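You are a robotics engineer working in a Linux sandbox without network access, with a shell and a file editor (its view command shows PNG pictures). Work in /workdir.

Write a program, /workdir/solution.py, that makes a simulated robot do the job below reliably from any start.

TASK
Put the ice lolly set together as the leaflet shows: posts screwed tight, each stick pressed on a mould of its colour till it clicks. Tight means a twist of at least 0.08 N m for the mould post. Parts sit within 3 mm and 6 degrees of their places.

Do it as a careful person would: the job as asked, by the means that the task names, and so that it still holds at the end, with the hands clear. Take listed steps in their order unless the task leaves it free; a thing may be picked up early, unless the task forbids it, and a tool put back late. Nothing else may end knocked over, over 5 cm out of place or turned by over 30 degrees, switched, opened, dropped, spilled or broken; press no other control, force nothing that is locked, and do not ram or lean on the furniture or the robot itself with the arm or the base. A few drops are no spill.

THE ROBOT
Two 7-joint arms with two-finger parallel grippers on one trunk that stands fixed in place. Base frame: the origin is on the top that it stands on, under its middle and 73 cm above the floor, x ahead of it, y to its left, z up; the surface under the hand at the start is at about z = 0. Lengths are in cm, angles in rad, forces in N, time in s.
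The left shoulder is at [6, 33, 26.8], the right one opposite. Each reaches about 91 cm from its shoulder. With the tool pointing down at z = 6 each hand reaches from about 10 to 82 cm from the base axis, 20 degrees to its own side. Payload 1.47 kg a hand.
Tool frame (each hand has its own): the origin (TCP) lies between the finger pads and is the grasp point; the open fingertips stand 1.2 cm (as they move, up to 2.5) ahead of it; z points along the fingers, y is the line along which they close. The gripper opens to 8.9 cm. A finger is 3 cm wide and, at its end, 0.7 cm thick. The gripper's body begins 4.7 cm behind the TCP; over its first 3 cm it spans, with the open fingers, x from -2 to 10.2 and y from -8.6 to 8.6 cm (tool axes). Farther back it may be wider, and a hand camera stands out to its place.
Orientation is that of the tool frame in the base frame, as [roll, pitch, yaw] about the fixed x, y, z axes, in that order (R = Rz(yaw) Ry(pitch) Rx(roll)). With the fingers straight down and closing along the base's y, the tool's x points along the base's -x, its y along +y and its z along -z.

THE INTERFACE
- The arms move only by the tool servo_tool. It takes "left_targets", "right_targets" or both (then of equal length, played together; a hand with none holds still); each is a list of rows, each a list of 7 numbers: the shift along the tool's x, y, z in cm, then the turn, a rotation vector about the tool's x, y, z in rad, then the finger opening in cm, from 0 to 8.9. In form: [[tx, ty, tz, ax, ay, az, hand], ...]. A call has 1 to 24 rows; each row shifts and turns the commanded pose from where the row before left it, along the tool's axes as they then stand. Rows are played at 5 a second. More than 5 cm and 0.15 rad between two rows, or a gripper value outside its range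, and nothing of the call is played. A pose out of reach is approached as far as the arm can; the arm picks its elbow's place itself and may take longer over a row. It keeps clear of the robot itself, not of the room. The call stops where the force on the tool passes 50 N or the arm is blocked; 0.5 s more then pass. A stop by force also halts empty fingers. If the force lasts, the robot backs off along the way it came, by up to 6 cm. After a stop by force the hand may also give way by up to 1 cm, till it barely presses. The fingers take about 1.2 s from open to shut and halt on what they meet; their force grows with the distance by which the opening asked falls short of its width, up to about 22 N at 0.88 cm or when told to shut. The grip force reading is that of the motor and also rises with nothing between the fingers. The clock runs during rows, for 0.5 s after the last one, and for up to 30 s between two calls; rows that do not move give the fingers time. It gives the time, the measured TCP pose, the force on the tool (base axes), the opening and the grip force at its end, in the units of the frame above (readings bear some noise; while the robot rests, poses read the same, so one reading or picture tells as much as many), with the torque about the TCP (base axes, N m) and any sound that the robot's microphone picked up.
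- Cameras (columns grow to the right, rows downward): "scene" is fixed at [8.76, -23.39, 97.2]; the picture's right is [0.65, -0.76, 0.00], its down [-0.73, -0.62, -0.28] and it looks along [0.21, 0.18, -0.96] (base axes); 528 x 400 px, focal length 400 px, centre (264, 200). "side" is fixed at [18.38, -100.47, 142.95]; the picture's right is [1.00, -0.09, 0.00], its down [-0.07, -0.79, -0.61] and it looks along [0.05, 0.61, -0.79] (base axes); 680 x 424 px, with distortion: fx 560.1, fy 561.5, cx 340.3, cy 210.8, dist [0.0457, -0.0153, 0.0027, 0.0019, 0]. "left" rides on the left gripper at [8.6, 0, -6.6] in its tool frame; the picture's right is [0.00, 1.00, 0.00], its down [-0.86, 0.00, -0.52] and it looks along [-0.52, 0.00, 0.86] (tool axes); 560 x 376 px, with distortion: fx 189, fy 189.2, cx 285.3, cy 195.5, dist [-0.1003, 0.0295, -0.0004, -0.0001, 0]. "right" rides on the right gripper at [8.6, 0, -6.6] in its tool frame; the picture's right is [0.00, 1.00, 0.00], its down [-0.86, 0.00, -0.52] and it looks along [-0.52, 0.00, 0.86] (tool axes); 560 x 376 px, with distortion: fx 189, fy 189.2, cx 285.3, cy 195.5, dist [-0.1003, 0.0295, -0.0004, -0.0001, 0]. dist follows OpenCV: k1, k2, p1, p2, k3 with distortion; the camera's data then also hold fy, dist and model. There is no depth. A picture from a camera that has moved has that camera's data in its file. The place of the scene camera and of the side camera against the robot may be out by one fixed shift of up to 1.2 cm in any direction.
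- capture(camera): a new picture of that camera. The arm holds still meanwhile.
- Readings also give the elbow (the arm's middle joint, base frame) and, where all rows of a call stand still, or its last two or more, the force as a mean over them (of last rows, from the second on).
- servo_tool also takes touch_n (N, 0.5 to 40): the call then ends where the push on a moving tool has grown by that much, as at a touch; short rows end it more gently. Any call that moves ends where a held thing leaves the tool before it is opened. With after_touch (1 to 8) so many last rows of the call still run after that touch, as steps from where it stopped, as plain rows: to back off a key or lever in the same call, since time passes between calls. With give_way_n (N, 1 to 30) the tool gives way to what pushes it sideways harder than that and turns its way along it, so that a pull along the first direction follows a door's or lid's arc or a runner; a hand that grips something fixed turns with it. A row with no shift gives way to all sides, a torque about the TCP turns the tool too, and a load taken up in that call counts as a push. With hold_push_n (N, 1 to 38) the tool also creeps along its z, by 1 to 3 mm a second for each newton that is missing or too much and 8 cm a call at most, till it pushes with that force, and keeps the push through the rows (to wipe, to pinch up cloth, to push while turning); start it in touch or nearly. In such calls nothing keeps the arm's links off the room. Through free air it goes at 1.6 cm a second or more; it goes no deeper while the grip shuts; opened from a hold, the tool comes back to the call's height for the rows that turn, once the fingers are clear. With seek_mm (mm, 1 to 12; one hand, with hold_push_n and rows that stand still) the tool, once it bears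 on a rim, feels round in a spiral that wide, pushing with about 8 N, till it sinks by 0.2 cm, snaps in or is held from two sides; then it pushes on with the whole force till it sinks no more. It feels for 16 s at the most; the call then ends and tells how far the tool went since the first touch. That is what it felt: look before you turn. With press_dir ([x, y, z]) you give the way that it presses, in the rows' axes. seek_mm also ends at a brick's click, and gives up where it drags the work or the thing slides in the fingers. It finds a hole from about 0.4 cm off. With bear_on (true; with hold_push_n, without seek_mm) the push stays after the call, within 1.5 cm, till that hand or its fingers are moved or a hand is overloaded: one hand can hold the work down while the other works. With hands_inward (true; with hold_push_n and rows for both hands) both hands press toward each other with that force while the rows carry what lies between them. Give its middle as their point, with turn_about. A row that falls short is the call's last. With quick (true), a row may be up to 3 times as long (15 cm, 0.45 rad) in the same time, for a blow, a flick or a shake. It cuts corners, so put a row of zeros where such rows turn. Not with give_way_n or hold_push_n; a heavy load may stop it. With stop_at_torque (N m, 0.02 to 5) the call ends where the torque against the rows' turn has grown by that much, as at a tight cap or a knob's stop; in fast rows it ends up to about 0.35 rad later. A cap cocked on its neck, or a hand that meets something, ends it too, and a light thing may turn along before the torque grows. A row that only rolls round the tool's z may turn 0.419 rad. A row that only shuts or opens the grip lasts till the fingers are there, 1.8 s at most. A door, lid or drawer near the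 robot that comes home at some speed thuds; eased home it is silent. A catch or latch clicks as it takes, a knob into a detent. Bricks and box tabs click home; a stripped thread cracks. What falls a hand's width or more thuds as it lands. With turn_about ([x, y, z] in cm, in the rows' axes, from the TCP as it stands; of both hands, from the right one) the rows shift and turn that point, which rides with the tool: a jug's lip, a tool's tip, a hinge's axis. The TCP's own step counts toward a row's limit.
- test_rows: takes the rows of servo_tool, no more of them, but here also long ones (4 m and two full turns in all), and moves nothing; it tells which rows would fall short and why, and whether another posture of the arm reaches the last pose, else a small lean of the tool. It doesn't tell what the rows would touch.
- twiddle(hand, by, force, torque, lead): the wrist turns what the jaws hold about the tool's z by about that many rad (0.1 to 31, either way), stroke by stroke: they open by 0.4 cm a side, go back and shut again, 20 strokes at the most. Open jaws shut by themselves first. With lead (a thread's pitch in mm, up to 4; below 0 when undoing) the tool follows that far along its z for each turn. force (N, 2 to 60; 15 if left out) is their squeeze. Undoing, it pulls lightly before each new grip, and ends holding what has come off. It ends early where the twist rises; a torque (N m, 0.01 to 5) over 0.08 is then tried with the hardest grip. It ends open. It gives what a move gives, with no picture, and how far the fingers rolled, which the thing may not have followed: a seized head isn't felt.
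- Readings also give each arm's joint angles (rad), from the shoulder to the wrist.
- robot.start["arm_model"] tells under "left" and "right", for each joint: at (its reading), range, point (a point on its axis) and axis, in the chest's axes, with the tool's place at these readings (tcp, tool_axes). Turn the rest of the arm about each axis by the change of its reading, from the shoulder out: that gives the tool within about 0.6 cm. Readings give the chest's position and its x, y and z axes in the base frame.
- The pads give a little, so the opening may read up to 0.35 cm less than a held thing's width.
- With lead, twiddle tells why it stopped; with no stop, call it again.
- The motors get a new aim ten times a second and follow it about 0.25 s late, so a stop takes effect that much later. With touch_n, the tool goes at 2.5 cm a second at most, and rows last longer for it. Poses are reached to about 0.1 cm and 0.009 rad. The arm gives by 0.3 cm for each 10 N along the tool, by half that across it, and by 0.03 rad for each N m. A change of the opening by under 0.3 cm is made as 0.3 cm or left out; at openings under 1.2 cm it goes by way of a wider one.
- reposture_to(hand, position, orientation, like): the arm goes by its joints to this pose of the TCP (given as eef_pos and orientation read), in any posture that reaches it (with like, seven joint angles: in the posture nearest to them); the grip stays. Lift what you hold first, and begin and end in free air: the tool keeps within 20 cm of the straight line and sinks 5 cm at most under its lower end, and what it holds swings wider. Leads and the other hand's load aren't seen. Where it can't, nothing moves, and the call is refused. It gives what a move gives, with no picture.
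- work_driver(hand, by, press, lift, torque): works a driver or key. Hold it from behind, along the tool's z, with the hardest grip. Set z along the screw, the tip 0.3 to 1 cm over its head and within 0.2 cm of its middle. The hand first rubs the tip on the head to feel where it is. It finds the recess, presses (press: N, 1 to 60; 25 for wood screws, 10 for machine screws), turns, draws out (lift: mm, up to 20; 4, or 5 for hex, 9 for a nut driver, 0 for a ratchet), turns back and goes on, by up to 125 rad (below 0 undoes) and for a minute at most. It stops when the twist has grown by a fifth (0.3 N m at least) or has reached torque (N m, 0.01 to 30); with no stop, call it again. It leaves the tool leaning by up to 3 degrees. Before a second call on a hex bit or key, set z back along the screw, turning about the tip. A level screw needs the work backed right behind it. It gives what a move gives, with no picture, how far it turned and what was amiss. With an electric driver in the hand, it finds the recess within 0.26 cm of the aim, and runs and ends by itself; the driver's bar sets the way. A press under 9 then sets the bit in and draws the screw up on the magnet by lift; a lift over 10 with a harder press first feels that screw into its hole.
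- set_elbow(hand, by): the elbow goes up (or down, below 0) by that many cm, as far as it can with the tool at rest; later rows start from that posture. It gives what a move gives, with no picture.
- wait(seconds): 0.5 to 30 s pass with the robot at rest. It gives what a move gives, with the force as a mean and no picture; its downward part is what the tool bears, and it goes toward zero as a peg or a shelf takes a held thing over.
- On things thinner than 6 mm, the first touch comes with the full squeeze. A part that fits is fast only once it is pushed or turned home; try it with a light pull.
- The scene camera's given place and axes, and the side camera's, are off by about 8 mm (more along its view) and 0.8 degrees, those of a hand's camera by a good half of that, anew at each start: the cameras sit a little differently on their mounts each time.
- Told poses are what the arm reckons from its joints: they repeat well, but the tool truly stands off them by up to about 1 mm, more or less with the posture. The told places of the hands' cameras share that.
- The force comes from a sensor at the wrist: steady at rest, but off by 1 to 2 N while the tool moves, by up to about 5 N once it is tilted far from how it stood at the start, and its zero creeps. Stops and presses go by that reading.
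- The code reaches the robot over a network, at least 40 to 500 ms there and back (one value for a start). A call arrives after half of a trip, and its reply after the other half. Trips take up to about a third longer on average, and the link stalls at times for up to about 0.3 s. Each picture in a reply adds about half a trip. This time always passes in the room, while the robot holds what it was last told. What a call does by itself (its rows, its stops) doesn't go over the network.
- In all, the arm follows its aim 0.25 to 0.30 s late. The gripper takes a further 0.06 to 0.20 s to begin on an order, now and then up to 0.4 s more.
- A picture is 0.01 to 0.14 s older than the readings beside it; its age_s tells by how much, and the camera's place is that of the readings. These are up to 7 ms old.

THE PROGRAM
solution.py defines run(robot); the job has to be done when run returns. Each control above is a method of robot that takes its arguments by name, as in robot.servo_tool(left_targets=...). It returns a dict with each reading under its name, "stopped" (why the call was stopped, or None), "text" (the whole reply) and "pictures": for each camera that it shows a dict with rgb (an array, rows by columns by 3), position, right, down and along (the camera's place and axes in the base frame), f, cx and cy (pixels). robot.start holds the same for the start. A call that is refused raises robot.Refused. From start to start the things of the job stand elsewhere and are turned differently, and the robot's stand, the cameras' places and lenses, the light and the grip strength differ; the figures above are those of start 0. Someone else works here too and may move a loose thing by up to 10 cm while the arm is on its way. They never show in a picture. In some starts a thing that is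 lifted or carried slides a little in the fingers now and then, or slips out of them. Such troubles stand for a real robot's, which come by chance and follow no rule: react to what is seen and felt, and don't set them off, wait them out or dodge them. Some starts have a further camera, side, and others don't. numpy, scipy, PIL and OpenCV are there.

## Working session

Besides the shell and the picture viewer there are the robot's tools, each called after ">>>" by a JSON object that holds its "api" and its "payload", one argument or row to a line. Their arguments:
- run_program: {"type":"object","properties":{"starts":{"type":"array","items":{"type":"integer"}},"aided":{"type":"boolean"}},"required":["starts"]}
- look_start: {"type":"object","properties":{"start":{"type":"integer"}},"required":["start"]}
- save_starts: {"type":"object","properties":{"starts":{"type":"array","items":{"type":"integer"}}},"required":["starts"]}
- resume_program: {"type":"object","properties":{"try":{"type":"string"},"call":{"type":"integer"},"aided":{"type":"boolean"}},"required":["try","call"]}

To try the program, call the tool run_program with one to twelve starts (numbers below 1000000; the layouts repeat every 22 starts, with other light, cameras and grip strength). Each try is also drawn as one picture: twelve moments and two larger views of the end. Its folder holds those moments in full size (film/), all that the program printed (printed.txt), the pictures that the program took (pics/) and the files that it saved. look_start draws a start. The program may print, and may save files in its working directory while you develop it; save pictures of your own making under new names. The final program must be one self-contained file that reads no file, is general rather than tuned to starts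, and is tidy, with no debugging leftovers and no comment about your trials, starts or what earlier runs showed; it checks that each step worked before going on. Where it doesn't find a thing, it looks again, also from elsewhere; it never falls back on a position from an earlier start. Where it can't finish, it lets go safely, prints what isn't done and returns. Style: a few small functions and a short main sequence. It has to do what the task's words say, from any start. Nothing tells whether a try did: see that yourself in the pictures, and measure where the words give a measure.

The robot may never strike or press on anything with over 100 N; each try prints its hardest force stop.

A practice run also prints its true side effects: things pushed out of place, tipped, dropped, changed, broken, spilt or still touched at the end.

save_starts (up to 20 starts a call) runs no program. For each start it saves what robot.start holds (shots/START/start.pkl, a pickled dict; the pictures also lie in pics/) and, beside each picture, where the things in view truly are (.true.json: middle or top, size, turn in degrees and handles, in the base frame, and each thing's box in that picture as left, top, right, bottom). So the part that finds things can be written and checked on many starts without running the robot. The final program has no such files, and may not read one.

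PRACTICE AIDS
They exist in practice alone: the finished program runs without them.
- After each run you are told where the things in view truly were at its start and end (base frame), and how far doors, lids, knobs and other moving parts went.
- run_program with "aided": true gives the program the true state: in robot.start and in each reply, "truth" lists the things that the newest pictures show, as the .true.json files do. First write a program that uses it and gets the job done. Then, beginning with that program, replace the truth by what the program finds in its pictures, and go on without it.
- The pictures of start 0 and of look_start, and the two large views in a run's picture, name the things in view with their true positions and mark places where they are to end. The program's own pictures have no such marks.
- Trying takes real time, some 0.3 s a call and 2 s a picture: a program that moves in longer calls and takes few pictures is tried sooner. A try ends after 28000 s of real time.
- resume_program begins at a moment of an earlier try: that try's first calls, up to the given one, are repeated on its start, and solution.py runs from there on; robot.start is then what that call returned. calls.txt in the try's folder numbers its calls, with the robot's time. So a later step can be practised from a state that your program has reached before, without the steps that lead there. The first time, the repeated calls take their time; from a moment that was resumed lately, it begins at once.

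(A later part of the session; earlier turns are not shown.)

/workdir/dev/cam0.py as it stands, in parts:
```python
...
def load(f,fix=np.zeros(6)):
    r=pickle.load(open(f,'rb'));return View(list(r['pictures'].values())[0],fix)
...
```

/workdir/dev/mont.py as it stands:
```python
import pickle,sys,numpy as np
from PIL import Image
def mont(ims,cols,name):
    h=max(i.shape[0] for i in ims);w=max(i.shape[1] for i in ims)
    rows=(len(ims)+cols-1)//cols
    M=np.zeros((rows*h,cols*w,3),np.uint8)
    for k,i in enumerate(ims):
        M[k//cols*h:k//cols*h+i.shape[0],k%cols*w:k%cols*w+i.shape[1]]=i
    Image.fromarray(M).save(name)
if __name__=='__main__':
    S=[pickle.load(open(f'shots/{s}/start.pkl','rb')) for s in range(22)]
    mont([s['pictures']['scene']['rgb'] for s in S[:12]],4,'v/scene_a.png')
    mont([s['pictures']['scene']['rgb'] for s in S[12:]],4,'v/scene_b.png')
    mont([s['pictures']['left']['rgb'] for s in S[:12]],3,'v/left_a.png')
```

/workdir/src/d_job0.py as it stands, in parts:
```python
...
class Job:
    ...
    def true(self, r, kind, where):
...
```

>>> {"api": "run_program", "payload": {
  "starts": [0,2,3,4,5,7,8,10,13,14,17,20],
  "aided": true
}}

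```text
start 0: the program ran to its end; ended at 591 s after 347 calls; force stops 0; side effects: none; picture: runs/020_start0/film.png
truly, at the start (base frame, cm): mould base middle [27.8, -0.9, 1.0], turned -95.0 degrees; mould deck middle [42.8, -1.5, 2.2], turned -88.0 degrees; lolly mould middle [23.6, 18.7, 4.8], turned -85.0 degrees; lolly mould middle [28.8, 28.2, 4.8], turned -85.0 degrees; lolly mould middle [22.8, 27.7, 4.8], turned -85.0 degrees; lolly mould middle [35.5, 19.7, 4.8], turned -85.0 degrees; lolly mould middle [34.8, 28.7, 4.8], turned -85.0 degrees; lolly mould middle [29.6, 19.2, 4.8], turned -85.0 degrees; mould post middle [41.3, 19.8, 3.7], turned 81.0 degrees; mould post middle [36.2, -17.5, 3.7], turned 120.0 degrees; lolly stick middle [30.4, -24.1, 5.9], turned -86.0 degrees; lolly stick middle [25.1, -33.6, 5.9], turned -86.0 degrees; lolly stick middle [31.0, -33.1, 5.9], turned -86.0 degrees; lolly stick middle [18.4, -25.0, 5.9], turned -86.0 degrees; lolly stick middle [19.1, -34.0, 5.9], turned -86.0 degrees; lolly stick middle [24.4, -24.6, 5.9], turned -86.0 degrees
truly, at the end (base frame, cm): mould base middle [29.6, -0.3, 1.0], turned -94.0 degrees; mould deck middle [29.6, -0.3, 7.2], turned -94.0 degrees; lolly mould middle [27.4, 5.4, 5.6], turned -93.0 degrees; lolly mould middle [32.7, 5.0, 5.6], turned -94.0 degrees; lolly mould middle [27.1, -0.2, 5.6], turned -94.0 degrees; lolly mould middle [32.3, -0.4, 5.6], turned -93.0 degrees; lolly mould middle [26.8, -5.8, 5.6], turned -95.0 degrees; lolly mould middle [31.9, -6.1, 5.6], turned -93.0 degrees; mould post middle [30.3, 9.6, 4.5], turned 85.0 degrees; mould post middle [28.9, -10.1, 4.5], turned 146.0 degrees; lolly stick middle [27.4, 5.5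, 9.3], turned -94.0 degrees; lolly stick middle [32.7, 5.1, 9.3], turned -94.0 degrees; lolly stick middle [27.1, -0.1, 9.3], turned -94.0 degrees; lolly stick middle [32.3, -0.6, 9.3], turned -93.0 degrees; lolly stick middle [31.9, -6.0, 9.3], turned -93.0 degrees; lolly stick middle [26.7, -5.9, 9.3], turned -94.0 degrees

start 2: the program crashed; ended at 374 s after 236 calls; force stops 0; side effects: none; picture: runs/020_start2/film.png
truly, at the start (base frame, cm): mould base middle [22.7, -0.8, 1.0], turned -87.0 degrees; mould deck middle [39.0, -1.4, 2.2], turned -102.0 degrees; lolly mould middle [24.0, 23.2, 4.8], turned -97.0 degrees; lolly mould middle [31.0, 31.4, 4.8], turned -97.0 degrees; lolly mould middle [25.0, 32.2, 4.8], turned -97.0 degrees; lolly mould middle [35.9, 21.8, 4.8], turned -97.0 degrees; lolly mould middle [37.0, 30.7, 4.8], turned -97.0 degrees; lolly mould middle [29.9, 22.5, 4.8], turned -97.0 degrees; mould post middle [42.2, 15.1, 3.7], turned 124.0 degrees; mould post middle [47.3, -19.0, 3.7], turned 70.0 degrees; lolly stick middle [34.5, -22.0, 5.9], turned -103.0 degrees; lolly stick middle [26.6, -29.3, 5.9], turned -103.0 degrees; lolly stick middle [32.4, -30.7, 5.9], turned -103.0 degrees; lolly stick middle [22.9, -19.2, 5.9], turned -103.0 degrees; lolly stick middle [20.8, -27.9, 5.9], turned -103.0 degrees; lolly stick middle [28.7, -20.6, 5.9], turned -103.0 degrees
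truly, at the end (base frame, cm): mould base middle [22.9, -0.2, 1.0], turned -87.0 degrees; mould deck middle [22.9, -0.2, 7.2], turned -87.0 degrees; lolly mould middle [20.0, 5.2, 5.6], turned -87.0 degrees; lolly mould middle [25.3, 5.5, 5.6], turned -87.0 degrees; lolly mould middle [20.2, -0.4, 5.6], turned -87.0 degrees; lolly mould middle [25.5, -0.1, 5.6], turned -87.0 degrees; lolly mould middle [20.7, -6.0, 5.6], turned -87.0 degrees; lolly mould middle [25.8, -5.6, 5.6], turned -86.0 degrees; mould post middle [22.4, 9.7, 4.5], turned 153.0 degrees; mould post middle [23.5, -10.1, 4.5], turned 94.0 degrees; lolly stick middle [34.5, -22.0, 5.9], turned -103.0 degrees; lolly stick middle [26.6, -29.3, 5.9], turned -103.0 degrees; lolly stick middle [32.4, -30.7, 5.9], turned -103.0 degrees; lolly stick middle [22.9, -19.2, 5.9], turned -103.0 degrees; lolly stick middle [20.8, -27.9, 5.9], turned -103.0 degrees; lolly stick middle [28.7, -20.6, 5.9], turned -103.0 degrees
Traceback (most recent call last):
  File "solution.py", line 615, in run
    job.steady()
    ~~~~~~~~~~^^
  File "solution.py", line 555, in steady
    self.travel(arm, raised(hold, 8))
    ~~~~~~~~~~~^^^^^^^^^^^^^^^^^^^^^^
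  File "solution.py", line 332, in travel
    arm.move(*[b for a, b in zip(stops, stops[1:]) if not np.allclose(a, b)] or [goal])
    ~~~~~~~~^^^^^^^^^^^^^^^^^^^^^^^^^^^^^^^^^^^^^^^^^^^^^^^^^^^^^^^^^^^^^^^^^^^^^^^^^^^
  File "solution.py", line 198, in move
    self.play(self.route(stops, pace))
    ~~~~~~~~~^^^^^^^^^^^^^^^^^^^^^^^^^
  File "solution.py", line 194, in play
    raise Trouble(f'the {self.side} arm was halted: {self.stopped or "out of reach"}')
<run_path>.Trouble: the left arm was halted: out of reach

start 3: the program ran to its end; ended at 604 s after 342 calls; force stops 0; side effects: none; picture: runs/020_start3/film.png
truly, at the start (base frame, cm): mould base middle [24.0, -10.3, 1.0], turned -87.0 degrees; mould deck middle [42.4, -12.9, 2.2], turned -92.0 degrees; lolly mould middle [19.6, 8.9, 4.8], turned -59.0 degrees; lolly mould middle [20.0, 19.7, 4.8], turned -59.0 degrees; lolly mould middle [14.9, 16.6, 4.8], turned -59.0 degrees; lolly mould middle [29.8, 15.2, 4.8], turned -59.0 degrees; lolly mould middle [25.1, 22.8, 4.8], turned -59.0 degrees; lolly mould middle [24.7, 12.0, 4.8], turned -59.0 degrees; mould post middle [38.6, 4.9, 3.7], turned 64.0 degrees; mould post middle [42.5, -34.4, 3.7], turned 69.0 degrees; lolly stick middle [32.6, -31.7, 5.9], turned -70.0 degrees; lolly stick middle [30.1, -42.2, 5.9], turned -70.0 degrees; lolly stick middle [35.7, -40.2, 5.9], turned -70.0 degrees; lolly stick middle [21.3, -35.9, 5.9], turned -70.0 degrees; lolly stick middle [24.5, -44.3, 5.9], turned -70.0 degrees; lolly stick middle [27.0, -33.8, 5.9], turned -70.0 degrees
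truly, at the end (base frame, cm): mould base middle [25.9, -9.9, 1.0], turned -95.0 degrees; mould deck middle [26.0, -9.9, 7.2], turned -95.0 degrees; lolly mould middle [23.9, -4.1, 5.6], turned -95.0 degrees; lolly mould middle [29.0, -4.5, 5.6], turned -95.0 degrees; lolly mould middle [28.5, -10.0, 5.6], turned -96.0 degrees; lolly mould middle [23.3, -9.7, 5.6], turned -96.0 degrees; lolly mould middle [28.0, -15.7, 5.6], turned -96.0 degrees; lolly mould middle [22.8, -15.3, 5.6], turned -94.0 degrees; mould post middle [25.0, -19.7, 4.5], turned 26.0 degrees; mould post middle [26.8, 0.0, 4.5], turned 145.0 degrees; lolly stick middle [23.9, -4.0, 9.3], turned -95.0 degrees; lolly stick middle [29.1, -4.4, 9.3], turned -94.0 degrees; lolly stick middle [23.4, -9.6, 9.3], turned 85.0 degrees; lolly stick middle [28.5, -10.0, 9.3], turned -97.0 degrees; lolly stick middle [22.8, -15.2, 9.3], turned 86.0 degrees; lolly stick middle [28.0, -15.6, 9.3], turned -95.0 degrees

start 4: the program ran to its end; ended at 584 s after 344 calls; force stops 0; side effects: none; picture: runs/020_start4/film.png
truly, at the start (base frame, cm): mould base middle [25.9, -5.5, 1.0], turned -104.0 degrees; mould deck middle [43.0, -1.0, 2.2], turned -90.0 degrees; lolly mould middle [25.1, 16.6, 4.8], turned -84.0 degrees; lolly mould middle [30.0, 26.2, 4.8], turned -84.0 degrees; lolly mould middle [24.1, 25.6, 4.8], turned -84.0 degrees; lolly mould middle [37.0, 17.9, 4.8], turned -84.0 degrees; lolly mould middle [36.0, 26.9, 4.8], turned -84.0 degrees; lolly mould middle [31.0, 17.3, 4.8], turned -84.0 degrees; mould post middle [43.7, 21.1, 3.7], turned 54.0 degrees; mould post middle [40.8, -22.8, 3.7], turned 115.0 degrees; lolly stick middle [32.9, -25.7,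 5.9], turned -90.0 degrees; lolly stick middle [27.0, -34.7, 5.9], turned -90.0 degrees; lolly stick middle [33.0, -34.7, 5.9], turned -90.0 degrees; lolly stick middle [20.9, -25.8, 5.9], turned -90.0 degrees; lolly stick middle [21.0, -34.8, 5.9], turned -90.0 degrees; lolly stick middle [26.9, -25.7, 5.9], turned -90.0 degrees
truly, at the end (base frame, cm): mould base middle [27.4, -5.5, 1.0], turned -103.0 degrees; mould deck middle [27.4, -5.5, 7.2], turned -104.0 degrees; lolly mould middle [26.2, 0.5, 5.6], turned -104.0 degrees; lolly mould middle [31.3, -0.8, 5.6], turned -104.0 degrees; lolly mould middle [24.9, -5.0, 5.6], turned -104.0 degrees; lolly mould middle [29.9, -6.1, 5.6], turned -103.0 degrees; lolly mould middle [23.7, -10.3, 5.6], turned -104.0 degrees; lolly mould middle [28.6, -11.4, 5.6], turned -103.0 degrees; mould post middle [29.7, 4.1, 4.5], turned 26.0 degrees; mould post middle [25.1, -15.1, 4.5], turned 138.0 degrees; lolly stick middle [31.3, -0.7, 9.3], turned -103.0 degrees; lolly stick middle [26.2, 0.6, 9.3], turned -103.0 degrees; lolly stick middle [24.9, -4.9, 9.3], turned -103.0 degrees; lolly stick middle [30.0, -6.0, 9.3], turned -103.0 degrees; lolly stick middle [28.6, -11.5, 9.3], turned -103.0 degrees; lolly stick middle [23.7, -10.2, 9.3], turned -103.0 degrees

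start 5: the program ran to its end; ended at 730 s after 362 calls; force stops 0; side effects: none; picture: runs/020_start5/film.png
truly, at the start (base frame, cm): mould base middle [26.5, -20.7, 1.0], turned -94.0 degrees; mould deck middle [41.3, -19.6, 2.2], turned -91.0 degrees; lolly mould middle [19.0, -2.9, 4.8], turned -60.0 degrees; lolly mould middle [19.7, 7.9, 4.8], turned -60.0 degrees; lolly mould middle [14.5, 4.9, 4.8], turned -60.0 degrees; lolly mould middle [29.4, 3.2, 4.8], turned -60.0 degrees; lolly mould middle [24.8, 10.9, 4.8], turned -60.0 degrees; lolly mould middle [24.2, 0.1, 4.8], turned -60.0 degrees; mould post middle [45.4, -4.1, 3.7], turned 61.0 degrees; mould post middle [38.8, -45.8, 3.7], turned 58.0 degrees; lolly stick middle [28.6, -41.6, 5.9], turned -86.0 degrees; lolly stick middle [23.3, -51.0, 5.9], turned -86.0 degrees; lolly stick middle [29.3, -50.6, 5.9], turned -86.0 degrees; lolly stick middle [16.7, -42.4, 5.9], turned -86.0 degrees; lolly stick middle [17.3, -51.4, 5.9], turned -86.0 degrees; lolly stick middle [22.6, -42.0, 5.9], turned -86.0 degrees
truly, at the end (base frame, cm): mould base middle [29.7, -20.8, 1.0], turned -101.0 degrees; mould deck middle [29.7, -20.9, 7.2], turned -101.0 degrees; lolly mould middle [28.3, -15.0, 5.6], turned -101.0 degrees; lolly mould middle [33.4, -16.0, 5.6], turned -99.0 degrees; lolly mould middle [27.1, -20.4, 5.6], turned -101.0 degrees; lolly mould middle [32.2, -21.4, 5.6], turned -101.0 degrees; lolly mould middle [26.1, -26.0, 5.6], turned -102.0 degrees; lolly mould middle [31.2, -27.0, 5.6], turned -102.0 degrees; mould post middle [27.8, -30.5, 4.5], turned 20.0 degrees; mould post middle [31.6, -11.1, 4.5], turned 139.0 degrees; lolly stick middle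 [33.4, -16.0, 9.3], turned -102.0 degrees; lolly stick middle [28.3, -14.9, 9.4], turned -101.0 degrees; lolly stick middle [27.2, -20.3, 9.3], turned -101.0 degrees; lolly stick middle [32.3, -21.3, 9.3], turned -101.0 degrees; lolly stick middle [26.1, -25.9, 9.3], turned 78.0 degrees; lolly stick middle [31.2, -26.9, 9.3], turned -102.0 degrees

start 7: the program crashed; ended at 374 s after 187 calls; force stops 0; side effects: lolly cup0 is still touched; picture: runs/020_start7/film.png
truly, at the start (base frame, cm): mould base middle [22.7, -20.9, 1.0], turned -85.0 degrees; mould deck middle [41.6, -23.4, 2.2], turned -90.0 degrees; lolly mould middle [11.3, -3.1, 4.8], turned -84.0 degrees; lolly mould middle [16.3, 6.5, 4.8], turned -84.0 degrees; lolly mould middle [10.4, 5.8, 4.8], turned -84.0 degrees; lolly mould middle [23.3, -1.8, 4.8], turned -84.0 degrees; lolly mould middle [22.3, 7.1, 4.8], turned -84.0 degrees; lolly mould middle [17.3, -2.5, 4.8], turned -84.0 degrees; mould post middle [39.1, -8.5, 3.7], turned 111.0 degrees; mould post middle [38.8, -42.4, 3.7], turned 95.0 degrees; lolly stick middle [30.1, -39.8, 5.9], turned -90.0 degrees; lolly stick middle [24.0, -48.8, 5.9], turned -90.0 degrees; lolly stick middle [30.0, -48.8, 5.9], turned -90.0 degrees; lolly stick middle [18.1, -39.8, 5.9], turned -90.0 degrees; lolly stick middle [18.0, -48.8, 5.9], turned -90.0 degrees; lolly stick middle [24.1, -39.8, 5.9], turned -90.0 degrees
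truly, at the end (base frame, cm): mould base middle [22.5, -20.6, 1.0], turned -85.0 degrees; mould deck middle [22.5, -20.6, 7.2], turned -85.0 degrees; lolly mould middle [11.4, -3.2, 12.7], turned -84.0 degrees; lolly mould middle [19.5, -15.2, 5.6], turned -85.0 degrees; lolly mould middle [19.9, -20.8, 5.6], turned -85.0 degrees; lolly mould middle [23.3, -1.8, 4.8], turned -84.0 degrees; lolly mould middle [22.3, 7.1, 4.8], turned -84.0 degrees; lolly mould middle [17.3, -2.5, 4.8], turned -84.0 degrees; mould post middle [21.7, -10.7, 4.5], turned 154.0 degrees; mould post middle [23.3, -30.5, 4.5], turned 95.0 degrees; lolly stick middle [30.1, -39.8, 5.9], turned -90.0 degrees; lolly stick middle [24.0, -48.8, 5.9], turned -90.0 degrees; lolly stick middle [30.0, -48.8, 5.9], turned -90.0 degrees; lolly stick middle [18.1, -39.8, 5.9], turned -90.0 degrees; lolly stick middle [18.0, -48.8, 5.9], turned -90.0 degrees; lolly stick middle [24.1, -39.8, 5.9], turned -90.0 degrees
Traceback (most recent call last):
  File "solution.py", line 602, in attempt
    return step(part, *args)
  File "solution.py", line 539, in lay
    arm, support, seat = self.fetch(part, targets)
                         ~~~~~~~~~~^^^^^^^^^^^^^^^
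  File "solution.py", line 464, in fetch
    raise Trouble(f'the {part} is not in the fingers')
<run_path>.Trouble: the orange mould is not in the fingers

During handling of the above exception, another exception occurred:

Traceback (most recent call last):
  File "solution.py", line 612, in run
    seat = attempt(mould, job.lay, [(deck, upright((x, y, MOULD_SEAT), k * np.pi)) for c, x, y in slots if c == mould.colour for k in range(2)], 6.0)
  File "solution.py", line 604, in attempt
    job.mishap(part, why)
    ~~~~~~~~~~^^^^^^^^^^^
  File "solution.py", line 583, in mishap
    raise Trouble('still holding')
<run_path>.Trouble: still holding

start 8: the program ran to its end; ended at 578 s after 353 calls; force stops 0; side effects: none; picture: runs/020_start8/film.png
truly, at the start (base frame, cm): mould base middle [24.3, -32.7, 1.0], turned -102.0 degrees; mould deck middle [43.3, -31.0, 2.2], turned -91.0 degrees; lolly mould middle [18.6, -9.6, 4.8], turned -102.0 degrees; lolly mould middle [26.4, -2.1, 4.8], turned -102.0 degrees; lolly mould middle [20.5, -0.8, 4.8], turned -102.0 degrees; lolly mould middle [30.3, -12.2, 4.8], turned -102.0 degrees; lolly mould middle [32.2, -3.4, 4.8], turned -102.0 degrees; lolly mould middle [24.4, -10.9, 4.8], turned -102.0 degrees; mould post middle [40.9, -6.8, 3.7], turned 66.0 degrees; mould post middle [47.4, -46.9, 3.7], turned 87.0 degrees; lolly stick middle [26.1, -52.2, 5.9], turned -96.0 degrees; lolly stick middle [19.2, -60.6, 5.9], turned -96.0 degrees; lolly stick middle [25.2, -61.1, 5.9], turned -96.0 degrees; lolly stick middle [14.2, -51.0, 5.9], turned -96.0 degrees; lolly stick middle [13.3, -60.0, 5.9], turned -96.0 degrees; lolly stick middle [20.1, -51.6, 5.9], turned -96.0 degrees
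truly, at the end (base frame, cm): mould base middle [24.8, -32.8, 1.0], turned -91.0 degrees; mould deck middle [24.8, -32.9, 7.2], turned -91.0 degrees; lolly mould middle [22.3, -27.3, 5.6], turned -93.0 degrees; lolly mould middle [27.4, -27.4, 5.6], turned -91.0 degrees; lolly mould middle [27.3, -32.9, 5.6], turned -88.0 degrees; lolly mould middle [22.1, -32.8, 5.6], turned -91.0 degrees; lolly mould middle [22.0, -38.4, 5.6], turned -92.0 degrees; lolly mould middle [27.2, -38.4, 5.6], turned -92.0 degrees; mould post middle [24.6, -42.7, 4.5], turned 29.0 degrees; mould post middle [25.1, -22.9, 4.5], turned 149.0 degrees; lolly stick middle [27.4, -27.5, 9.3], turned -92.0 degrees; lolly stick middle [22.3, -27.2, 9.3], turned -91.0 degrees; lolly stick middle [22.1, -32.8, 9.3], turned -91.0 degrees; lolly stick middle [27.3, -32.9, 9.3], turned -90.0 degrees; lolly stick middle [27.2, -38.6, 9.3], turned -92.0 degrees; lolly stick middle [22.0, -38.5, 9.3], turned -91.0 degrees

start 10: the program crashed; ended at 347 s after 197 calls; force stops 0; side effects: lolly cup3 is still touched; picture: runs/020_start10/film.png
truly, at the start (base frame, cm): mould base middle [22.5, -35.3, 1.0], turned -94.0 degrees; mould deck middle [37.3, -36.0, 2.2], turned -87.0 degrees; lolly mould middle [15.7, -16.1, 4.8], turned -87.0 degrees; lolly mould middle [21.3, -6.9, 4.8], turned -87.0 degrees; lolly mould middle [15.3, -7.1, 4.8], turned -87.0 degrees; lolly mould middle [27.7, -15.6, 4.8], turned -87.0 degrees; lolly mould middle [27.3, -6.6, 4.8], turned -87.0 degrees; lolly mould middle [21.7, -15.9, 4.8], turned -87.0 degrees; mould post middle [39.5, -15.7, 3.7], turned 108.0 degrees; mould post middle [35.6, -56.0, 3.7], turned 92.0 degrees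; lolly stick middle [17.1, -55.3, 5.9], turned -98.0 degrees; lolly stick middle [9.9, -63.4, 5.9], turned -98.0 degrees; lolly stick middle [15.9, -64.2, 5.9], turned -98.0 degrees; lolly stick middle [5.2, -53.7, 5.9], turned -98.0 degrees; lolly stick middle [4.0, -62.6, 5.9], turned -98.0 degrees; lolly stick middle [11.1, -54.5, 5.9], turned -98.0 degrees
truly, at the end (base frame, cm): mould base middle [23.5, -35.5, 1.0], turned -91.0 degrees; mould deck middle [23.5, -35.5, 7.2], turned -91.0 degrees; lolly mould middle [26.3, -30.1, 5.6], turned -91.0 degrees; lolly mould middle [21.3, -6.9, 4.8], turned -87.0 degrees; lolly mould middle [26.0, -35.5, 5.6], turned -91.0 degrees; lolly mould middle [27.7, -15.6, 12.8], turned -87.0 degrees; lolly mould middle [27.3, -6.6, 4.8], turned -87.0 degrees; lolly mould middle [26.1, -41.2, 5.6], turned -91.0 degrees; mould post middle [23.3, -45.4, 4.5], turned 29.0 degrees; mould post middle [23.7, -25.6, 4.5], turned 149.0 degrees; lolly stick middle [17.1, -55.3, 5.9], turned -98.0 degrees; lolly stick middle [9.9, -63.4, 5.9], turned -98.0 degrees; lolly stick middle [15.9, -64.2, 5.9], turned -98.0 degrees; lolly stick middle [5.2, -53.7, 5.9], turned -98.0 degrees; lolly stick middle [4.0, -62.6, 5.9], turned -98.0 degrees; lolly stick middle [11.1, -54.5, 5.9], turned -98.0 degrees
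Traceback (most recent call last):
  File "solution.py", line 602, in attempt
    return step(part, *args)
  File "solution.py", line 539, in lay
    arm, support, seat = self.fetch(part, targets)
                         ~~~~~~~~~~^^^^^^^^^^^^^^^
  File "solution.py", line 464, in fetch
    raise Trouble(f'the {part} is not in the fingers')
<run_path>.Trouble: the yellow mould is not in the fingers

During handling of the above exception, another exception occurred:

Traceback (most recent call last):
  File "solution.py", line 612, in run
    seat = attempt(mould, job.lay, [(deck, upright((x, y, MOULD_SEAT), k * np.pi)) for c, x, y in slots if c == mould.colour for k in range(2)], 6.0)
  File "solution.py", line 604, in attempt
    job.mishap(part, why)
    ~~~~~~~~~~^^^^^^^^^^^
  File "solution.py", line 583, in mishap
    raise Trouble('still holding')
<run_path>.Trouble: still holding

start 13: the program ran to its end; ended at 577 s after 332 calls; force stops 0; side effects: none; picture: runs/020_start13/film.png
truly, at the start (base frame, cm): mould base middle [22.7, -23.2, 1.0], turned -100.0 degrees; mould deck middle [40.8, -22.3, 2.2], turned -88.0 degrees; lolly mould middle [14.9, 0.9, 4.8], turned -70.0 degrees; lolly mould middle [17.5, 11.4, 4.8], turned -70.0 degrees; lolly mould middle [11.9, 9.4, 4.8], turned -70.0 degrees; lolly mould middle [26.2, 5.0, 4.8], turned -70.0 degrees; lolly mould middle [23.1, 13.5, 4.8], turned -70.0 degrees; lolly mould middle [20.6, 3.0, 4.8], turned -70.0 degrees; mould post middle [44.8, -1.2, 3.7], turned 82.0 degrees; mould post middle [46.4, -41.1, 3.7], turned 79.0 degrees; lolly stick middle [29.7, -41.9, 5.9], turned -86.0 degrees; lolly stick middle [24.4, -51.3, 5.9], turned -86.0 degrees; lolly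 stick middle [30.4, -50.9, 5.9], turned -86.0 degrees; lolly stick middle [17.7, -42.7, 5.9], turned -86.0 degrees; lolly stick middle [18.4, -51.7, 5.9], turned -86.0 degrees; lolly stick middle [23.7, -42.3, 5.9], turned -86.0 degrees
truly, at the end (base frame, cm): mould base middle [22.8, -23.0, 1.0], turned -93.0 degrees; mould deck middle [22.8, -23.0, 7.2], turned -93.0 degrees; lolly mould middle [20.6, -17.3, 5.6], turned -93.0 degrees; lolly mould middle [17.5, 11.4, 4.8], turned -70.0 degrees; lolly mould middle [20.3, -22.9, 5.6], turned -94.0 degrees; lolly mould middle [25.4, -23.1, 5.6], turned -93.0 degrees; lolly mould middle [25.1, -28.8, 5.6], turned -94.0 degrees; lolly mould middle [19.9, -28.4, 5.6], turned -93.0 degrees; mould post middle [23.4, -13.1, 4.5], turned 87.0 degrees; mould post middle [22.3, -32.8, 4.5], turned 88.0 degrees; lolly stick middle [20.6, -17.2, 9.3], turned -93.0 degrees; lolly stick middle [24.4, -51.3, 5.9], turned -86.0 degrees; lolly stick middle [20.3, -22.8, 9.3], turned -93.0 degrees; lolly stick middle [25.4, -23.0, 9.3], turned -93.0 degrees; lolly stick middle [19.9, -28.4, 9.3], turned -93.0 degrees; lolly stick middle [25.1, -28.7, 9.3], turned -93.0 degrees

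start 14: the program crashed; ended at 316 s after 166 calls; force stops 0; side effects: lolly cup2 is still touched; picture: runs/020_start14/film.png
truly, at the start (base frame, cm): mould base middle [29.4, 0.5, 1.0], turned -92.0 degrees; mould deck middle [43.0, -1.0, 2.2], turned -90.0 degrees; lolly mould middle [19.1, 20.5, 4.8], turned -100.0 degrees; lolly mould middle [26.6, 28.3, 4.8], turned -100.0 degrees; lolly mould middle [20.7, 29.4, 4.8], turned -100.0 degrees; lolly mould middle [30.9, 18.4, 4.8], turned -100.0 degrees; lolly mould middle [32.5, 27.2, 4.8], turned -100.0 degrees; lolly mould middle [25.0, 19.5, 4.8], turned -100.0 degrees; mould post middle [47.1, 16.9, 3.7], turned 62.0 degrees; mould post middle [35.5, -15.6, 3.7], turned 101.0 degrees; lolly stick middle [33.1, -22.2, 5.9], turned -80.0 degrees; lolly stick middle [28.8, -32.1, 5.9], turned -80.0 degrees; lolly stick middle [34.7, -31.1, 5.9], turned -80.0 degrees; lolly stick middle [21.3, -24.3, 5.9], turned -80.0 degrees; lolly stick middle [22.9, -33.2, 5.9], turned -80.0 degrees; lolly stick middle [27.2, -23.3, 5.9], turned -80.0 degrees
truly, at the end (base frame, cm): mould base middle [29.4, 0.1, 1.0], turned -88.0 degrees; mould deck middle [29.4, 0.0, 7.2], turned -88.0 degrees; lolly mould middle [19.1, 20.5, 4.8], turned -100.0 degrees; lolly mould middle [26.6, 28.3, 4.8], turned -100.0 degrees; lolly mould middle [20.7, 29.4, 12.8], turned -100.0 degrees; lolly mould middle [30.9, 18.4, 4.8], turned -100.0 degrees; lolly mould middle [32.5, 27.2, 4.8], turned -100.0 degrees; lolly mould middle [25.0, 19.5, 4.8], turned -100.0 degrees; mould post middle [29.8, -9.8, 4.5], turned 33.0 degrees; mould post middle [29.0, 10.0, 4.5], turned 95.0 degrees; lolly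 stick middle [33.1, -22.2, 5.9], turned -80.0 degrees; lolly stick middle [28.8, -32.1, 5.9], turned -80.0 degrees; lolly stick middle [34.7, -31.1, 5.9], turned -80.0 degrees; lolly stick middle [21.3, -24.3, 5.9], turned -80.0 degrees; lolly stick middle [22.9, -33.2, 5.9], turned -80.0 degrees; lolly stick middle [27.2, -23.3, 5.9], turned -80.0 degrees
Traceback (most recent call last):
  File "solution.py", line 602, in attempt
    return step(part, *args)
  File "solution.py", line 539, in lay
    arm, support, seat = self.fetch(part, targets)
                         ~~~~~~~~~~^^^^^^^^^^^^^^^
  File "solution.py", line 464, in fetch
    raise Trouble(f'the {part} is not in the fingers')
<run_path>.Trouble: the yellow mould is not in the fingers

During handling of the above exception, another exception occurred:

Traceback (most recent call last):
  File "solution.py", line 612, in run
    seat = attempt(mould, job.lay, [(deck, upright((x, y, MOULD_SEAT), k * np.pi)) for c, x, y in slots if c == mould.colour for k in range(2)], 6.0)
  File "solution.py", line 604, in attempt
    job.mishap(part, why)
    ~~~~~~~~~~^^^^^^^^^^^
  File "solution.py", line 583, in mishap
    raise Trouble('still holding')
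<run_path>.Trouble: still holding

start 17: the program crashed; ended at 253 s after 158 calls; force stops 0; side effects: lolly cup2 is still touched; picture: runs/020_start17/film.png
truly, at the start (base frame, cm): mould base middle [24.6, 2.4, 1.0], turned -124.0 degrees; mould deck middle [43.8, 0.1, 2.2], turned -85.0 degrees; lolly mould middle [15.3, 24.3, 4.8], turned -105.0 degrees; lolly mould middle [23.4, 31.4, 4.8], turned -105.0 degrees; lolly mould middle [17.6, 32.9, 4.8], turned -105.0 degrees; lolly mould middle [26.8, 21.1, 4.8], turned -105.0 degrees; lolly mould middle [29.2, 29.8, 4.8], turned -105.0 degrees; lolly mould middle [21.0, 22.7, 4.8], turned -105.0 degrees; mould post middle [39.5, 20.1, 3.7], turned 106.0 degrees; mould post middle [42.9, -20.7, 3.7], turned 77.0 degrees; lolly stick middle [30.0, -25.8, 5.9], turned -97.0 degrees; lolly stick middle [22.9, -34.0, 5.9], turned -97.0 degrees; lolly stick middle [28.9, -34.7, 5.9], turned -97.0 degrees; lolly stick middle [18.1, -24.3, 5.9], turned -97.0 degrees; lolly stick middle [17.0, -33.2, 5.9], turned -97.0 degrees; lolly stick middle [24.1, -25.0, 5.9], turned -97.0 degrees
truly, at the end (base frame, cm): mould base middle [23.5, 3.7, 1.0], turned -111.0 degrees; mould deck middle [23.5, 3.6, 7.2], turned -111.0 degrees; lolly mould middle [15.3, 24.3, 4.8], turned -105.0 degrees; lolly mould middle [23.4, 31.4, 4.8], turned -105.0 degrees; lolly mould middle [17.6, 32.8, 12.8], turned -105.0 degrees; lolly mould middle [26.8, 21.1, 4.8], turned -105.0 degrees; lolly mould middle [29.2, 29.8, 4.8], turned -105.0 degrees; lolly mould middle [21.0, 22.7, 4.8], turned -105.0 degrees; mould post middle [20.0, -5.6, 4.5], turned 130.0 degrees; mould post middle [27.0, 12.9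, 4.5], turned 130.0 degrees; lolly stick middle [30.0, -25.8, 5.9], turned -97.0 degrees; lolly stick middle [22.9, -34.0, 5.9], turned -97.0 degrees; lolly stick middle [28.9, -34.7, 5.9], turned -97.0 degrees; lolly stick middle [18.1, -24.3, 5.9], turned -97.0 degrees; lolly stick middle [17.0, -33.2, 5.9], turned -97.0 degrees; lolly stick middle [24.1, -25.0, 5.9], turned -97.0 degrees
Traceback (most recent call last):
  File "solution.py", line 602, in attempt
    return step(part, *args)
  File "solution.py", line 539, in lay
    arm, support, seat = self.fetch(part, targets)
                         ~~~~~~~~~~^^^^^^^^^^^^^^^
  File "solution.py", line 464, in fetch
    raise Trouble(f'the {part} is not in the fingers')
<run_path>.Trouble: the yellow mould is not in the fingers

During handling of the above exception, another exception occurred:

Traceback (most recent call last):
  File "solution.py", line 612, in run
    seat = attempt(mould, job.lay, [(deck, upright((x, y, MOULD_SEAT), k * np.pi)) for c, x, y in slots if c == mould.colour for k in range(2)], 6.0)
  File "solution.py", line 604, in attempt
    job.mishap(part, why)
    ~~~~~~~~~~^^^^^^^^^^^
  File "solution.py", line 583, in mishap
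    raise Trouble('still holding')
<run_path>.Trouble: still holding

start 20: the program crashed; ended at 289 s after 166 calls; force stops 0; side effects: lolly cup2 is still touched; picture: runs/020_start20/film.png
truly, at the start (base frame, cm): mould base middle [23.9, 2.8, 1.0], turned -120.0 degrees; mould deck middle [43.4, -1.5, 2.2], turned -94.0 degrees; lolly mould middle [16.4, 23.5, 4.8], turned -92.0 degrees; lolly mould middle [22.7, 32.3, 4.8], turned -92.0 degrees; lolly mould middle [16.7, 32.5, 4.8], turned -92.0 degrees; lolly mould middle [28.4, 23.1, 4.8], turned -92.0 degrees; lolly mould middle [28.7, 32.1, 4.8], turned -92.0 degrees; lolly mould middle [22.4, 23.3, 4.8], turned -92.0 degrees; mould post middle [40.8, 13.8, 3.7], turned 53.0 degrees; mould post middle [48.3, -18.6, 3.7], turned 76.0 degrees; lolly stick middle [29.3, -23.3, 5.9], turned -58.0 degrees; lolly stick middle [29.0, -34.1, 5.9], turned -58.0 degrees; lolly stick middle [34.1, -31.0, 5.9], turned -58.0 degrees; lolly stick middle [19.1, -29.7, 5.9], turned -58.0 degrees; lolly stick middle [23.9, -37.3, 5.9], turned -58.0 degrees; lolly stick middle [24.2, -26.5, 5.9], turned -58.0 degrees
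truly, at the end (base frame, cm): mould base middle [23.6, 3.9, 1.0], turned -122.0 degrees; mould deck middle [23.6, 3.8, 7.2], turned -122.0 degrees; lolly mould middle [16.4, 23.5, 4.8], turned -92.0 degrees; lolly mould middle [22.7, 32.3, 4.8], turned -92.0 degrees; lolly mould middle [16.6, 32.5, 12.8], turned -92.0 degrees; lolly mould middle [28.4, 23.1, 4.8], turned -92.0 degrees; lolly mould middle [28.7, 32.1, 4.8], turned -92.0 degrees; lolly mould middle [22.4, 23.3, 4.8], turned -92.0 degrees; mould post middle [28.9, 12.3, 4.5], turned 60.0 degrees; mould post middle [18.4, -4.6, 4.5], turned 119.0 degrees; lolly stick middle [29.3, -23.3, 5.9], turned -58.0 degrees; lolly stick middle [29.0, -34.1, 5.9], turned -58.0 degrees; lolly stick middle [34.1, -31.0, 5.9], turned -58.0 degrees; lolly stick middle [19.1, -29.7, 5.9], turned -58.0 degrees; lolly stick middle [23.9, -37.3, 5.9], turned -58.0 degrees; lolly stick middle [24.2, -26.5, 5.9], turned -58.0 degrees
Traceback (most recent call last):
  File "solution.py", line 602, in attempt
    return step(part, *args)
  File "solution.py", line 539, in lay
    arm, support, seat = self.fetch(part, targets)
                         ~~~~~~~~~~^^^^^^^^^^^^^^^
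  File "solution.py", line 464, in fetch
    raise Trouble(f'the {part} is not in the fingers')
<run_path>.Trouble: the yellow mould is not in the fingers

During handling of the above exception, another exception occurred:

Traceback (most recent call last):
  File "solution.py", line 612, in run
    seat = attempt(mould, job.lay, [(deck, upright((x, y, MOULD_SEAT), k * np.pi)) for c, x, y in slots if c == mould.colour for k in range(2)], 6.0)
  File "solution.py", line 604, in attempt
    job.mishap(part, why)
    ~~~~~~~~~~^^^^^^^^^^^
  File "solution.py", line 583, in mishap
    raise Trouble('still holding')
<run_path>.Trouble: still holding
```

```bash
cd /workdir; for s in 0 2 3 4 5 7 8 10 13 14 17 20; do echo "== $s"; grep -E "TROUBLE|DIFF|HEARD|^steady|   held|seek" runs/020_start$s/log.txt | grep -v "snap" | cut -c1-170; grep -B2 TROUBLE runs/020_start$s/log.txt | cut -c1-150; done
```

```text
== 0
   seek 0.45 stopped in row 4 (right hand): it sank and bears again, or is held from two sides; the commanded pose is now the measured one
   DIFF done_post base by [0.7, 0.5, 0.05] yaw 3.0 tilt 0
   DIFF done_post base by [0.8, 0.1, 0.05] yaw -2.0 tilt 0
steady True [33.44, -0.76, 9.32, 2.26, -0.9, 0.06] [0.716, -0.086, 0.187, 2.297, 0.033, 0.93, -0.752]
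   held True 0.0 8.7 [0.471, -0.183, -0.136, 2.855, 1.435, 0.848, 0.609]
   DIFF over_stick stick by [0.05, 0.06, -0.52] yaw -0.02 tilt 1
   DIFF done_stick stick by [0.18, -0.2, 0.0] yaw 0.0 tilt 0
== 2
   seek 0.49 None
   DIFF done_post base by [0.0, 0.4, 0.05] yaw -1.0 tilt 0
   DIFF over_deck deck by [-0.0, 0.06, -0.54] yaw -0.13 tilt 0
   DIFF over_mould mould by [0.11, -0.02, 0.29] yaw -0.2 tilt 1
steady False [28.28, -0.95, 9.32, 2.58, -0.9, -0.05] [0.97, -0.225, 0.061, 2.445, 0.026, 0.918, -0.517]
== 3
   seek 0.43 None
   DIFF done_post base by [1.6, 0.1, 0.05] yaw -8.0 tilt 0
   DIFF done_post base by [0.3, 0.3, 0.05] yaw 1.0 tilt 0
steady True [38.68, -1.01, 9.32, 2.51, -0.9, 0.06] [-0.038, -0.459, -0.7, 1.981, -0.286, 1.518, 0.789]
   held True 0.01 7.6 [0.808, -0.11, -0.044, 2.779, 1.824, 0.675, 0.593]
== 4
   seek 0.44 None
   DIFF done_post base by [0.8, -0.2, 0.05] yaw 3.0 tilt 0
   seek 0.33 None
   DIFF done_post base by [0.6, 0.2, 0.05] yaw -2.0 tilt 0
steady True [37.06, -0.88, 9.32, 2.22, -0.88, 0.2] [-0.545, -0.354, -0.332, 1.998, -0.113, 1.48, 1.707]
   held True 0.03 8.6 [0.258, -0.061, 0.236, 2.723, 1.445, 0.881, 0.62]
   DIFF over_stick stick by [0.06, 0.05, -0.32] yaw -0.06 tilt 0
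== 5
   seek 0.47 None
   DIFF done_post base by [2.1, -0.4, 0.05] yaw -10.0 tilt 0
   DIFF done_post base by [0.7, 0.2, 0.05] yaw 3.0 tilt 0
   DIFF over_deck deck by [0.03, 0.02, -0.5] yaw 0.17 tilt 1
steady True [50.68, -1.05, 9.32, 2.42, -0.88, 0.17] [-0.037, -0.454, -0.705, 1.979, -0.283, 1.52, 0.775]
   held True 0.0 6.3 [0.819, 0.223, 0.044, 2.368, 1.712, 0.668, 0.712]
== 7
   seek 0.43 None
   seek 0.44 None
TROUBLE orange mould the orange mould is not in the fingers
plan orange mould right cost 0.9 width 4.5 [30.37, 1.4, 9.48, -1.29, 0.0, -0.0] [26.03, 0.77, 10.28, -0.69, 0.0, -0.0] 8
   gripped 4.0 0.5 [0.03, -0.02, 0.09]
TROUBLE orange mould the orange mould is not in the fingers
== 8
   seek 0.41 stopped in row 4 (right hand): it sank and bears again, or is held from two sides; the commanded pose is now the measured one
   DIFF done_post base by [-0.8, 0.1, 0.05] yaw 5.0 tilt 0
   DIFF done_post base by [1.2, 0.0, 0.05] yaw 6.0 tilt 0
steady True [58.64, -1.24, 9.32, 2.79, -0.9, 0.02] [-0.035, -0.459, -0.696, 1.981, -0.291, 1.527, 0.775]
   held True -0.03 5.7 [1.077, 0.387, 0.152, 2.105, 2.232, 0.316, 0.606]
   DIFF done_stick stick by [0.2, -0.15, 0.0] yaw 0.0 tilt 1
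== 10
   DIFF done_post base by [0.2, -0.2, 0.05] yaw 0.0 tilt 0
   DIFF done_post base by [0.8, 0.0, 0.05] yaw 3.0 tilt 0
TROUBLE yellow mould the yellow mould is not in the fingers
plan yellow mould right cost 0.58 width 4.5 [27.81, 0.68, 9.48, -0.62, 0.0, -0.0] [15.1, -0.16, 10.28, 0.15, 0.0, -0.0] 41
   gripped 4.03 1.1 [-0.03, -0.06, -0.02]
TROUBLE yellow mould the yellow mould is not in the fingers
== 13
   seek 0.42 None
   DIFF done_post base by [0.6, 0.1, 0.05] yaw 2.0 tilt 0
   DIFF done_post base by [-0.7, 0.1, 0.05] yaw 5.0 tilt 0
TROUBLE orange mould the right arm was halted: out of reach
   DIFF over_mould mould by [0.0, 0.06, 0.28] yaw -0.74 tilt 3
   DIFF done_mould mould by [-0.11, 0.26, -0.0] yaw -1.0 tilt 0
steady True [48.94, -1.21, 9.32, 2.73, -0.9, 0.05] [-0.024, -0.476, -0.707, 1.99, -0.307, 1.531, 0.796]
   held True 0.01 5.7 [0.953, 0.136, 0.185, 2.466, 2.225, 0.459, 0.527]
t t: 310.2 orange mould
plan orange mould right cost 0.01 width 2.3 [45.87, 1.32, 9.64, 0.6, 0.0, -0.0] [21.4, 0.83, 10.44, 0.69, 0.0, -0.0] 163
TROUBLE orange mould the right arm was halted: out of reach
== 14
   DIFF done_post base by [-0.5, -0.3, 0.05] yaw 3.0 tilt 0
   seek 0.75 None
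   DIFF done_post base by [0.5, -0.1, 0.05] yaw 1.0 tilt 0
TROUBLE yellow mould the yellow mould is not in the fingers
plan yellow mould left cost 0.59 width 4.5 [15.13, -0.24, 9.48, 0.07, 0.0, -0.0] [41.86, -0.9, 10.28, 0.94, 0.0, -0.0] 116
   gripped 4.07 0.9 [0.07, -0.01, -0.0]
TROUBLE yellow mould the yellow mould is not in the fingers
== 17
   DIFF done_post base by [-1.5, 1.1, 0.05] yaw 11.0 tilt 0
   DIFF done_post base by [0.4, 0.1, 0.05] yaw 2.0 tilt 0
TROUBLE yellow mould the yellow mould is not in the fingers
plan yellow mould left cost 1.58 width 4.5 [11.88, -0.01, 9.85, -0.25, 0.09, 0.34] [36.44, -0.98, 10.65, 0.62, 0.13, 0.33] 32
   gripped 4.04 0.8 [-0.14, -0.07, 0.14]
TROUBLE yellow mould the yellow mould is not in the fingers
== 20
   seek 0.43 None
   DIFF done_post base by [-0.2, 0.4, 0.05] yaw -3.0 tilt 0
   seek 0.48 stopped in row 4 (right hand): it sank and bears again, or is held from two sides; the commanded pose is now the measured one
   DIFF done_post base by [-0.1, 0.6, 0.05] yaw 1.0 tilt 0
TROUBLE yellow mould the yellow mould is not in the fingers
plan yellow mould right cost 1.88 width 4.5 [66.39, 1.41, 9.71, -1.44, 0.01, 0.17] [40.66, 1.06, 10.51, -1.62, 0.09, 0.15] 12
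   gripped 4.03 0.8 [0.14, 0.02, -0.02]
TROUBLE yellow mould the yellow mould is not in the fingers
```

```bash
cd /workdir && cat runs/020_start*/log.txt | grep TEST | cut -c1-260 | sed 's/[0-9.]\+/N/g' | sort | uniq -c | sort -rn | head -8; grep -h -A1 TEST runs/020_start13/log.txt | cut -c1-250 | head -12;  grep stroke runs/020_start5/log.txt
```

```text
      1    TEST N right hand would fall short: row N, N, N (row N: the arm would meet the other arm; short by N cm and N rad; no clear posture reaches the last pose from here; it does with the tool turned by [N, N, N] rad about the base axes)
      1    TEST N right hand would fall short: row N, N (row N: the arm would meet the other arm; short by N cm and N rad; no clear posture reaches the last pose from here)
      1    TEST N right hand would fall short: row N (row N: the arm would meet the other arm; short by N cm and N rad; another posture of the arm reaches the last pose)
      1    TEST N left hand would fall short: row N, N, N, N, N (row N: the arm would meet the robot's body; short by N cm and N rad; another posture of the arm reaches the last pose)
      1    TEST N left hand would fall short: row N, N (row N: the arm would meet the other arm; short by N cm and N rad; another posture of the arm reaches the last pose)
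   TEST 18 left hand would fall short: row 17, 18 (row 17: the arm would meet the other arm; short by 0.7 cm and 0.0 rad; another posture of the arm reaches the last pose)
   rejected left 0.32 2.3 [33.36, -1.12, 9.64, -0.1, 0.0, -0.0] [62.89, -1.35, 10.44, -0.27, 0.0, -0.0]
   stroke 2.84 f 17.1 12.9 m -0.02 0.02 [26.28, -30.65, 7.68] False
   stroke 6.83 f 7.7 4.2 m 0.0 0.01 [26.02, -30.65, 7.2] False
   stroke 10.81 f 8.1 2.4 m 0.0 0.0 [26.05, -30.68, 7.09] False
   stroke 14.8 f 8.0 3.2 m 0.0 0.01 [25.97, -30.69, 6.92] False
   stroke 15.98 f 8.1 6.6 m 0.01 0.02 [26.07, -30.71, 6.89] False
   stroke 18.75 f 17.5 11.3 m 0.02 0.14 [26.36, -30.72, 6.82] False
   stroke 18.87 f 20.2 -0.4 m 0.0 0.02 [26.14, -30.7, 6.74] True
   stroke 19.11 f 8.3 0.3 m 0.06 -0.03 [26.25, -30.68, 6.75] True
   stroke 1.56 f 7.1 6.3 m -0.02 0.01 [31.05, -11.4, 7.73] False
   stroke 5.56 f 7.4 2.5 m -0.02 0.01 [31.03, -11.39, 7.62] False
   stroke 9.55 f 7.2 3.9 m -0.03 0.01 [31.04, -11.45, 7.47] False
   stroke 13.55 f 7.5 4.2 m -0.02 0.0 [31.08, -11.37, 7.39] False
   stroke 15.99 f 9.8 6.4 m -0.02 0.0 [31.12, -11.37, 7.27] False
   stroke 17.54 f 15.8 15.4 m -0.02 0.0 [31.14, -11.36, 7.23] False
   stroke 18.72 f 16.9 0.5 m -0.02 -0.04 [31.07, -11.38, 7.16] True
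   stroke 18.82 f 15.5 -0.4 m -0.03 0.02 [31.16, -11.22, 7.16] True
```

```bash
cd /workdir && grep -A45 TROUBLE runs/020_start13/log.txt | grep -iE "reach|eef_pos|joint" | cut -c1-300; cat > dev/data.py <<'E'
import pickle,glob,json,numpy as np,sys,os
RUNS=sorted(glob.glob('/workdir/runs/019_*')+glob.glob('/workdir/runs/020_*'),key=lambda d:int(d.split('start')[-1]))
def recs(d,tag=''):
    out=[]
    for f in sorted(glob.glob(d+f'/[0-9]*_{tag}*.pkl')):
        r=pickle.load(open(f,'rb'));r['file']=f;r['pic']=r['pictures'][r['side']];out.append(r)
    return out
def start_truth(n):
    T={}
    for f in glob.glob(f'/workdir/shots/{n%22}/pics/*.true.json'):
        for t in json.load(open(f))['things']:T[(t['name'],tuple(t['centre']))]=t
    return list(T.values())
E
python3 - <<'E'
import sys;sys.path.insert(0,'dev')
from data import *
for d in RUNS:
    n=int(d.split('start')[-1]);T=start_truth(n);w=0
    R=recs(d,'survey')+recs(d,'calib')
    for r in R:
        for t in r['truth']:
            w=max(w,min(np.linalg.norm(np.subtract(t['centre'],u['centre'])) for u in T if u['name']==t['name']))
    print(n,round(w,2),[ (round(r['pic']['f']),round(r['pic']['cx']),round(r['pic']['cy']),np.round(r['pic']['dist'][:2],2).tolist(),r['pic']['rgb'].shape[:2]) for r in (R[0],R[2])], len(glob.glob(d+'/*.pkl')))
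E
```

```text
TROUBLE orange mould the right arm was halted: out of reach
left_eef_pos: [27.76, 63.87, 35.87]
left_joint angles: [-0.028, -0.475, -0.703, 1.991, -0.305, 1.529, 0.792]
right_eef_pos: [17.56, 11.39, 14.98]
right_joint angles: [3.061, -0.668, -1.587, 2.157, -0.759, 1.11, -0.051]
right hand out of reach, approached as far as the arm can: row 1 (row 1: joint 1 at its end (1 is at the shoulder); short by 1.4 cm and 0.0 rad)
right joints allow a turn about the tool's z of: [3.142, -2.967]
   TEST 18 left hand would fall short: row 17, 18 (row 17: the arm would meet the other arm; short by 0.7 cm and 0.0 rad; another posture of the arm reaches the last pose)
0 0 [(189, 285, 196, [-0.1, 0.03], (376, 560)), (189, 285, 196, [-0.1, 0.03], (376, 560))] 59
1 0 [(189, 285, 196, [-0.1, 0.03], (376, 560)), (189, 285, 196, [-0.1, 0.03], (376, 560))] 55
2 0 [(189, 285, 196, [-0.1, 0.03], (376, 560)), (189, 285, 196, [-0.1, 0.03], (376, 560))] 40
3 0 [(189, 285, 196, [-0.1, 0.03], (376, 560)), (189, 285, 196, [-0.1, 0.03], (376, 560))] 59
4 0 [(189, 285, 196, [-0.1, 0.03], (376, 560)), (189, 285, 196, [-0.1, 0.03], (376, 560))] 59
5 0 [(189, 285, 196, [-0.1, 0.03], (376, 560)), (189, 285, 196, [-0.1, 0.03], (376, 560))] 59
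7 0 [(189, 285, 196, [-0.1, 0.03], (376, 560)), (189, 285, 196, [-0.1, 0.03], (376, 560))] 30
8 0 [(189, 285, 196, [-0.1, 0.03], (376, 560)), (189, 285, 196, [-0.1, 0.03], (376, 560))] 59
10 0 [(189, 285, 196, [-0.1, 0.03], (376, 560)), (189, 285, 196, [-0.1, 0.03], (376, 560))] 33
12 0 [(189, 285, 196, [-0.1, 0.03], (376, 560)), (189, 285, 196, [-0.1, 0.03], (376, 560))] 59
13 0 [(189, 285, 196, [-0.1, 0.03], (376, 560)), (189, 285, 196, [-0.1, 0.03], (376, 560))] 56
14 0 [(189, 285, 196, [-0.1, 0.03], (376, 560)), (189, 285, 196, [-0.1, 0.03], (376, 560))] 24
17 0 [(189, 285, 196, [-0.1, 0.03], (376, 560)), (189, 285, 196, [-0.1, 0.03], (376, 560))] 24
20 0 [(189, 285, 196, [-0.1, 0.03], (376, 560)), (189, 285, 196, [-0.1, 0.03], (376, 560))] 24
```

```bash
cd /workdir && python3 - <<'E'
import sys;sys.path.insert(0,'dev')
from data import *
from mont import mont
import cv2
ims=[]
for d in RUNS:
    for r in (recs(d,'survey')[1],recs(d,'survey')[2]):
        im=r['pic']['rgb'][20:220,80:480].copy();cv2.putText(im,d.split('start')[-1]+r['side'],(3,12),0,0.4,(255,255,0));ims.append(im)
mont(ims,4,'v/a.png')
E
```

```text
(no output)
```

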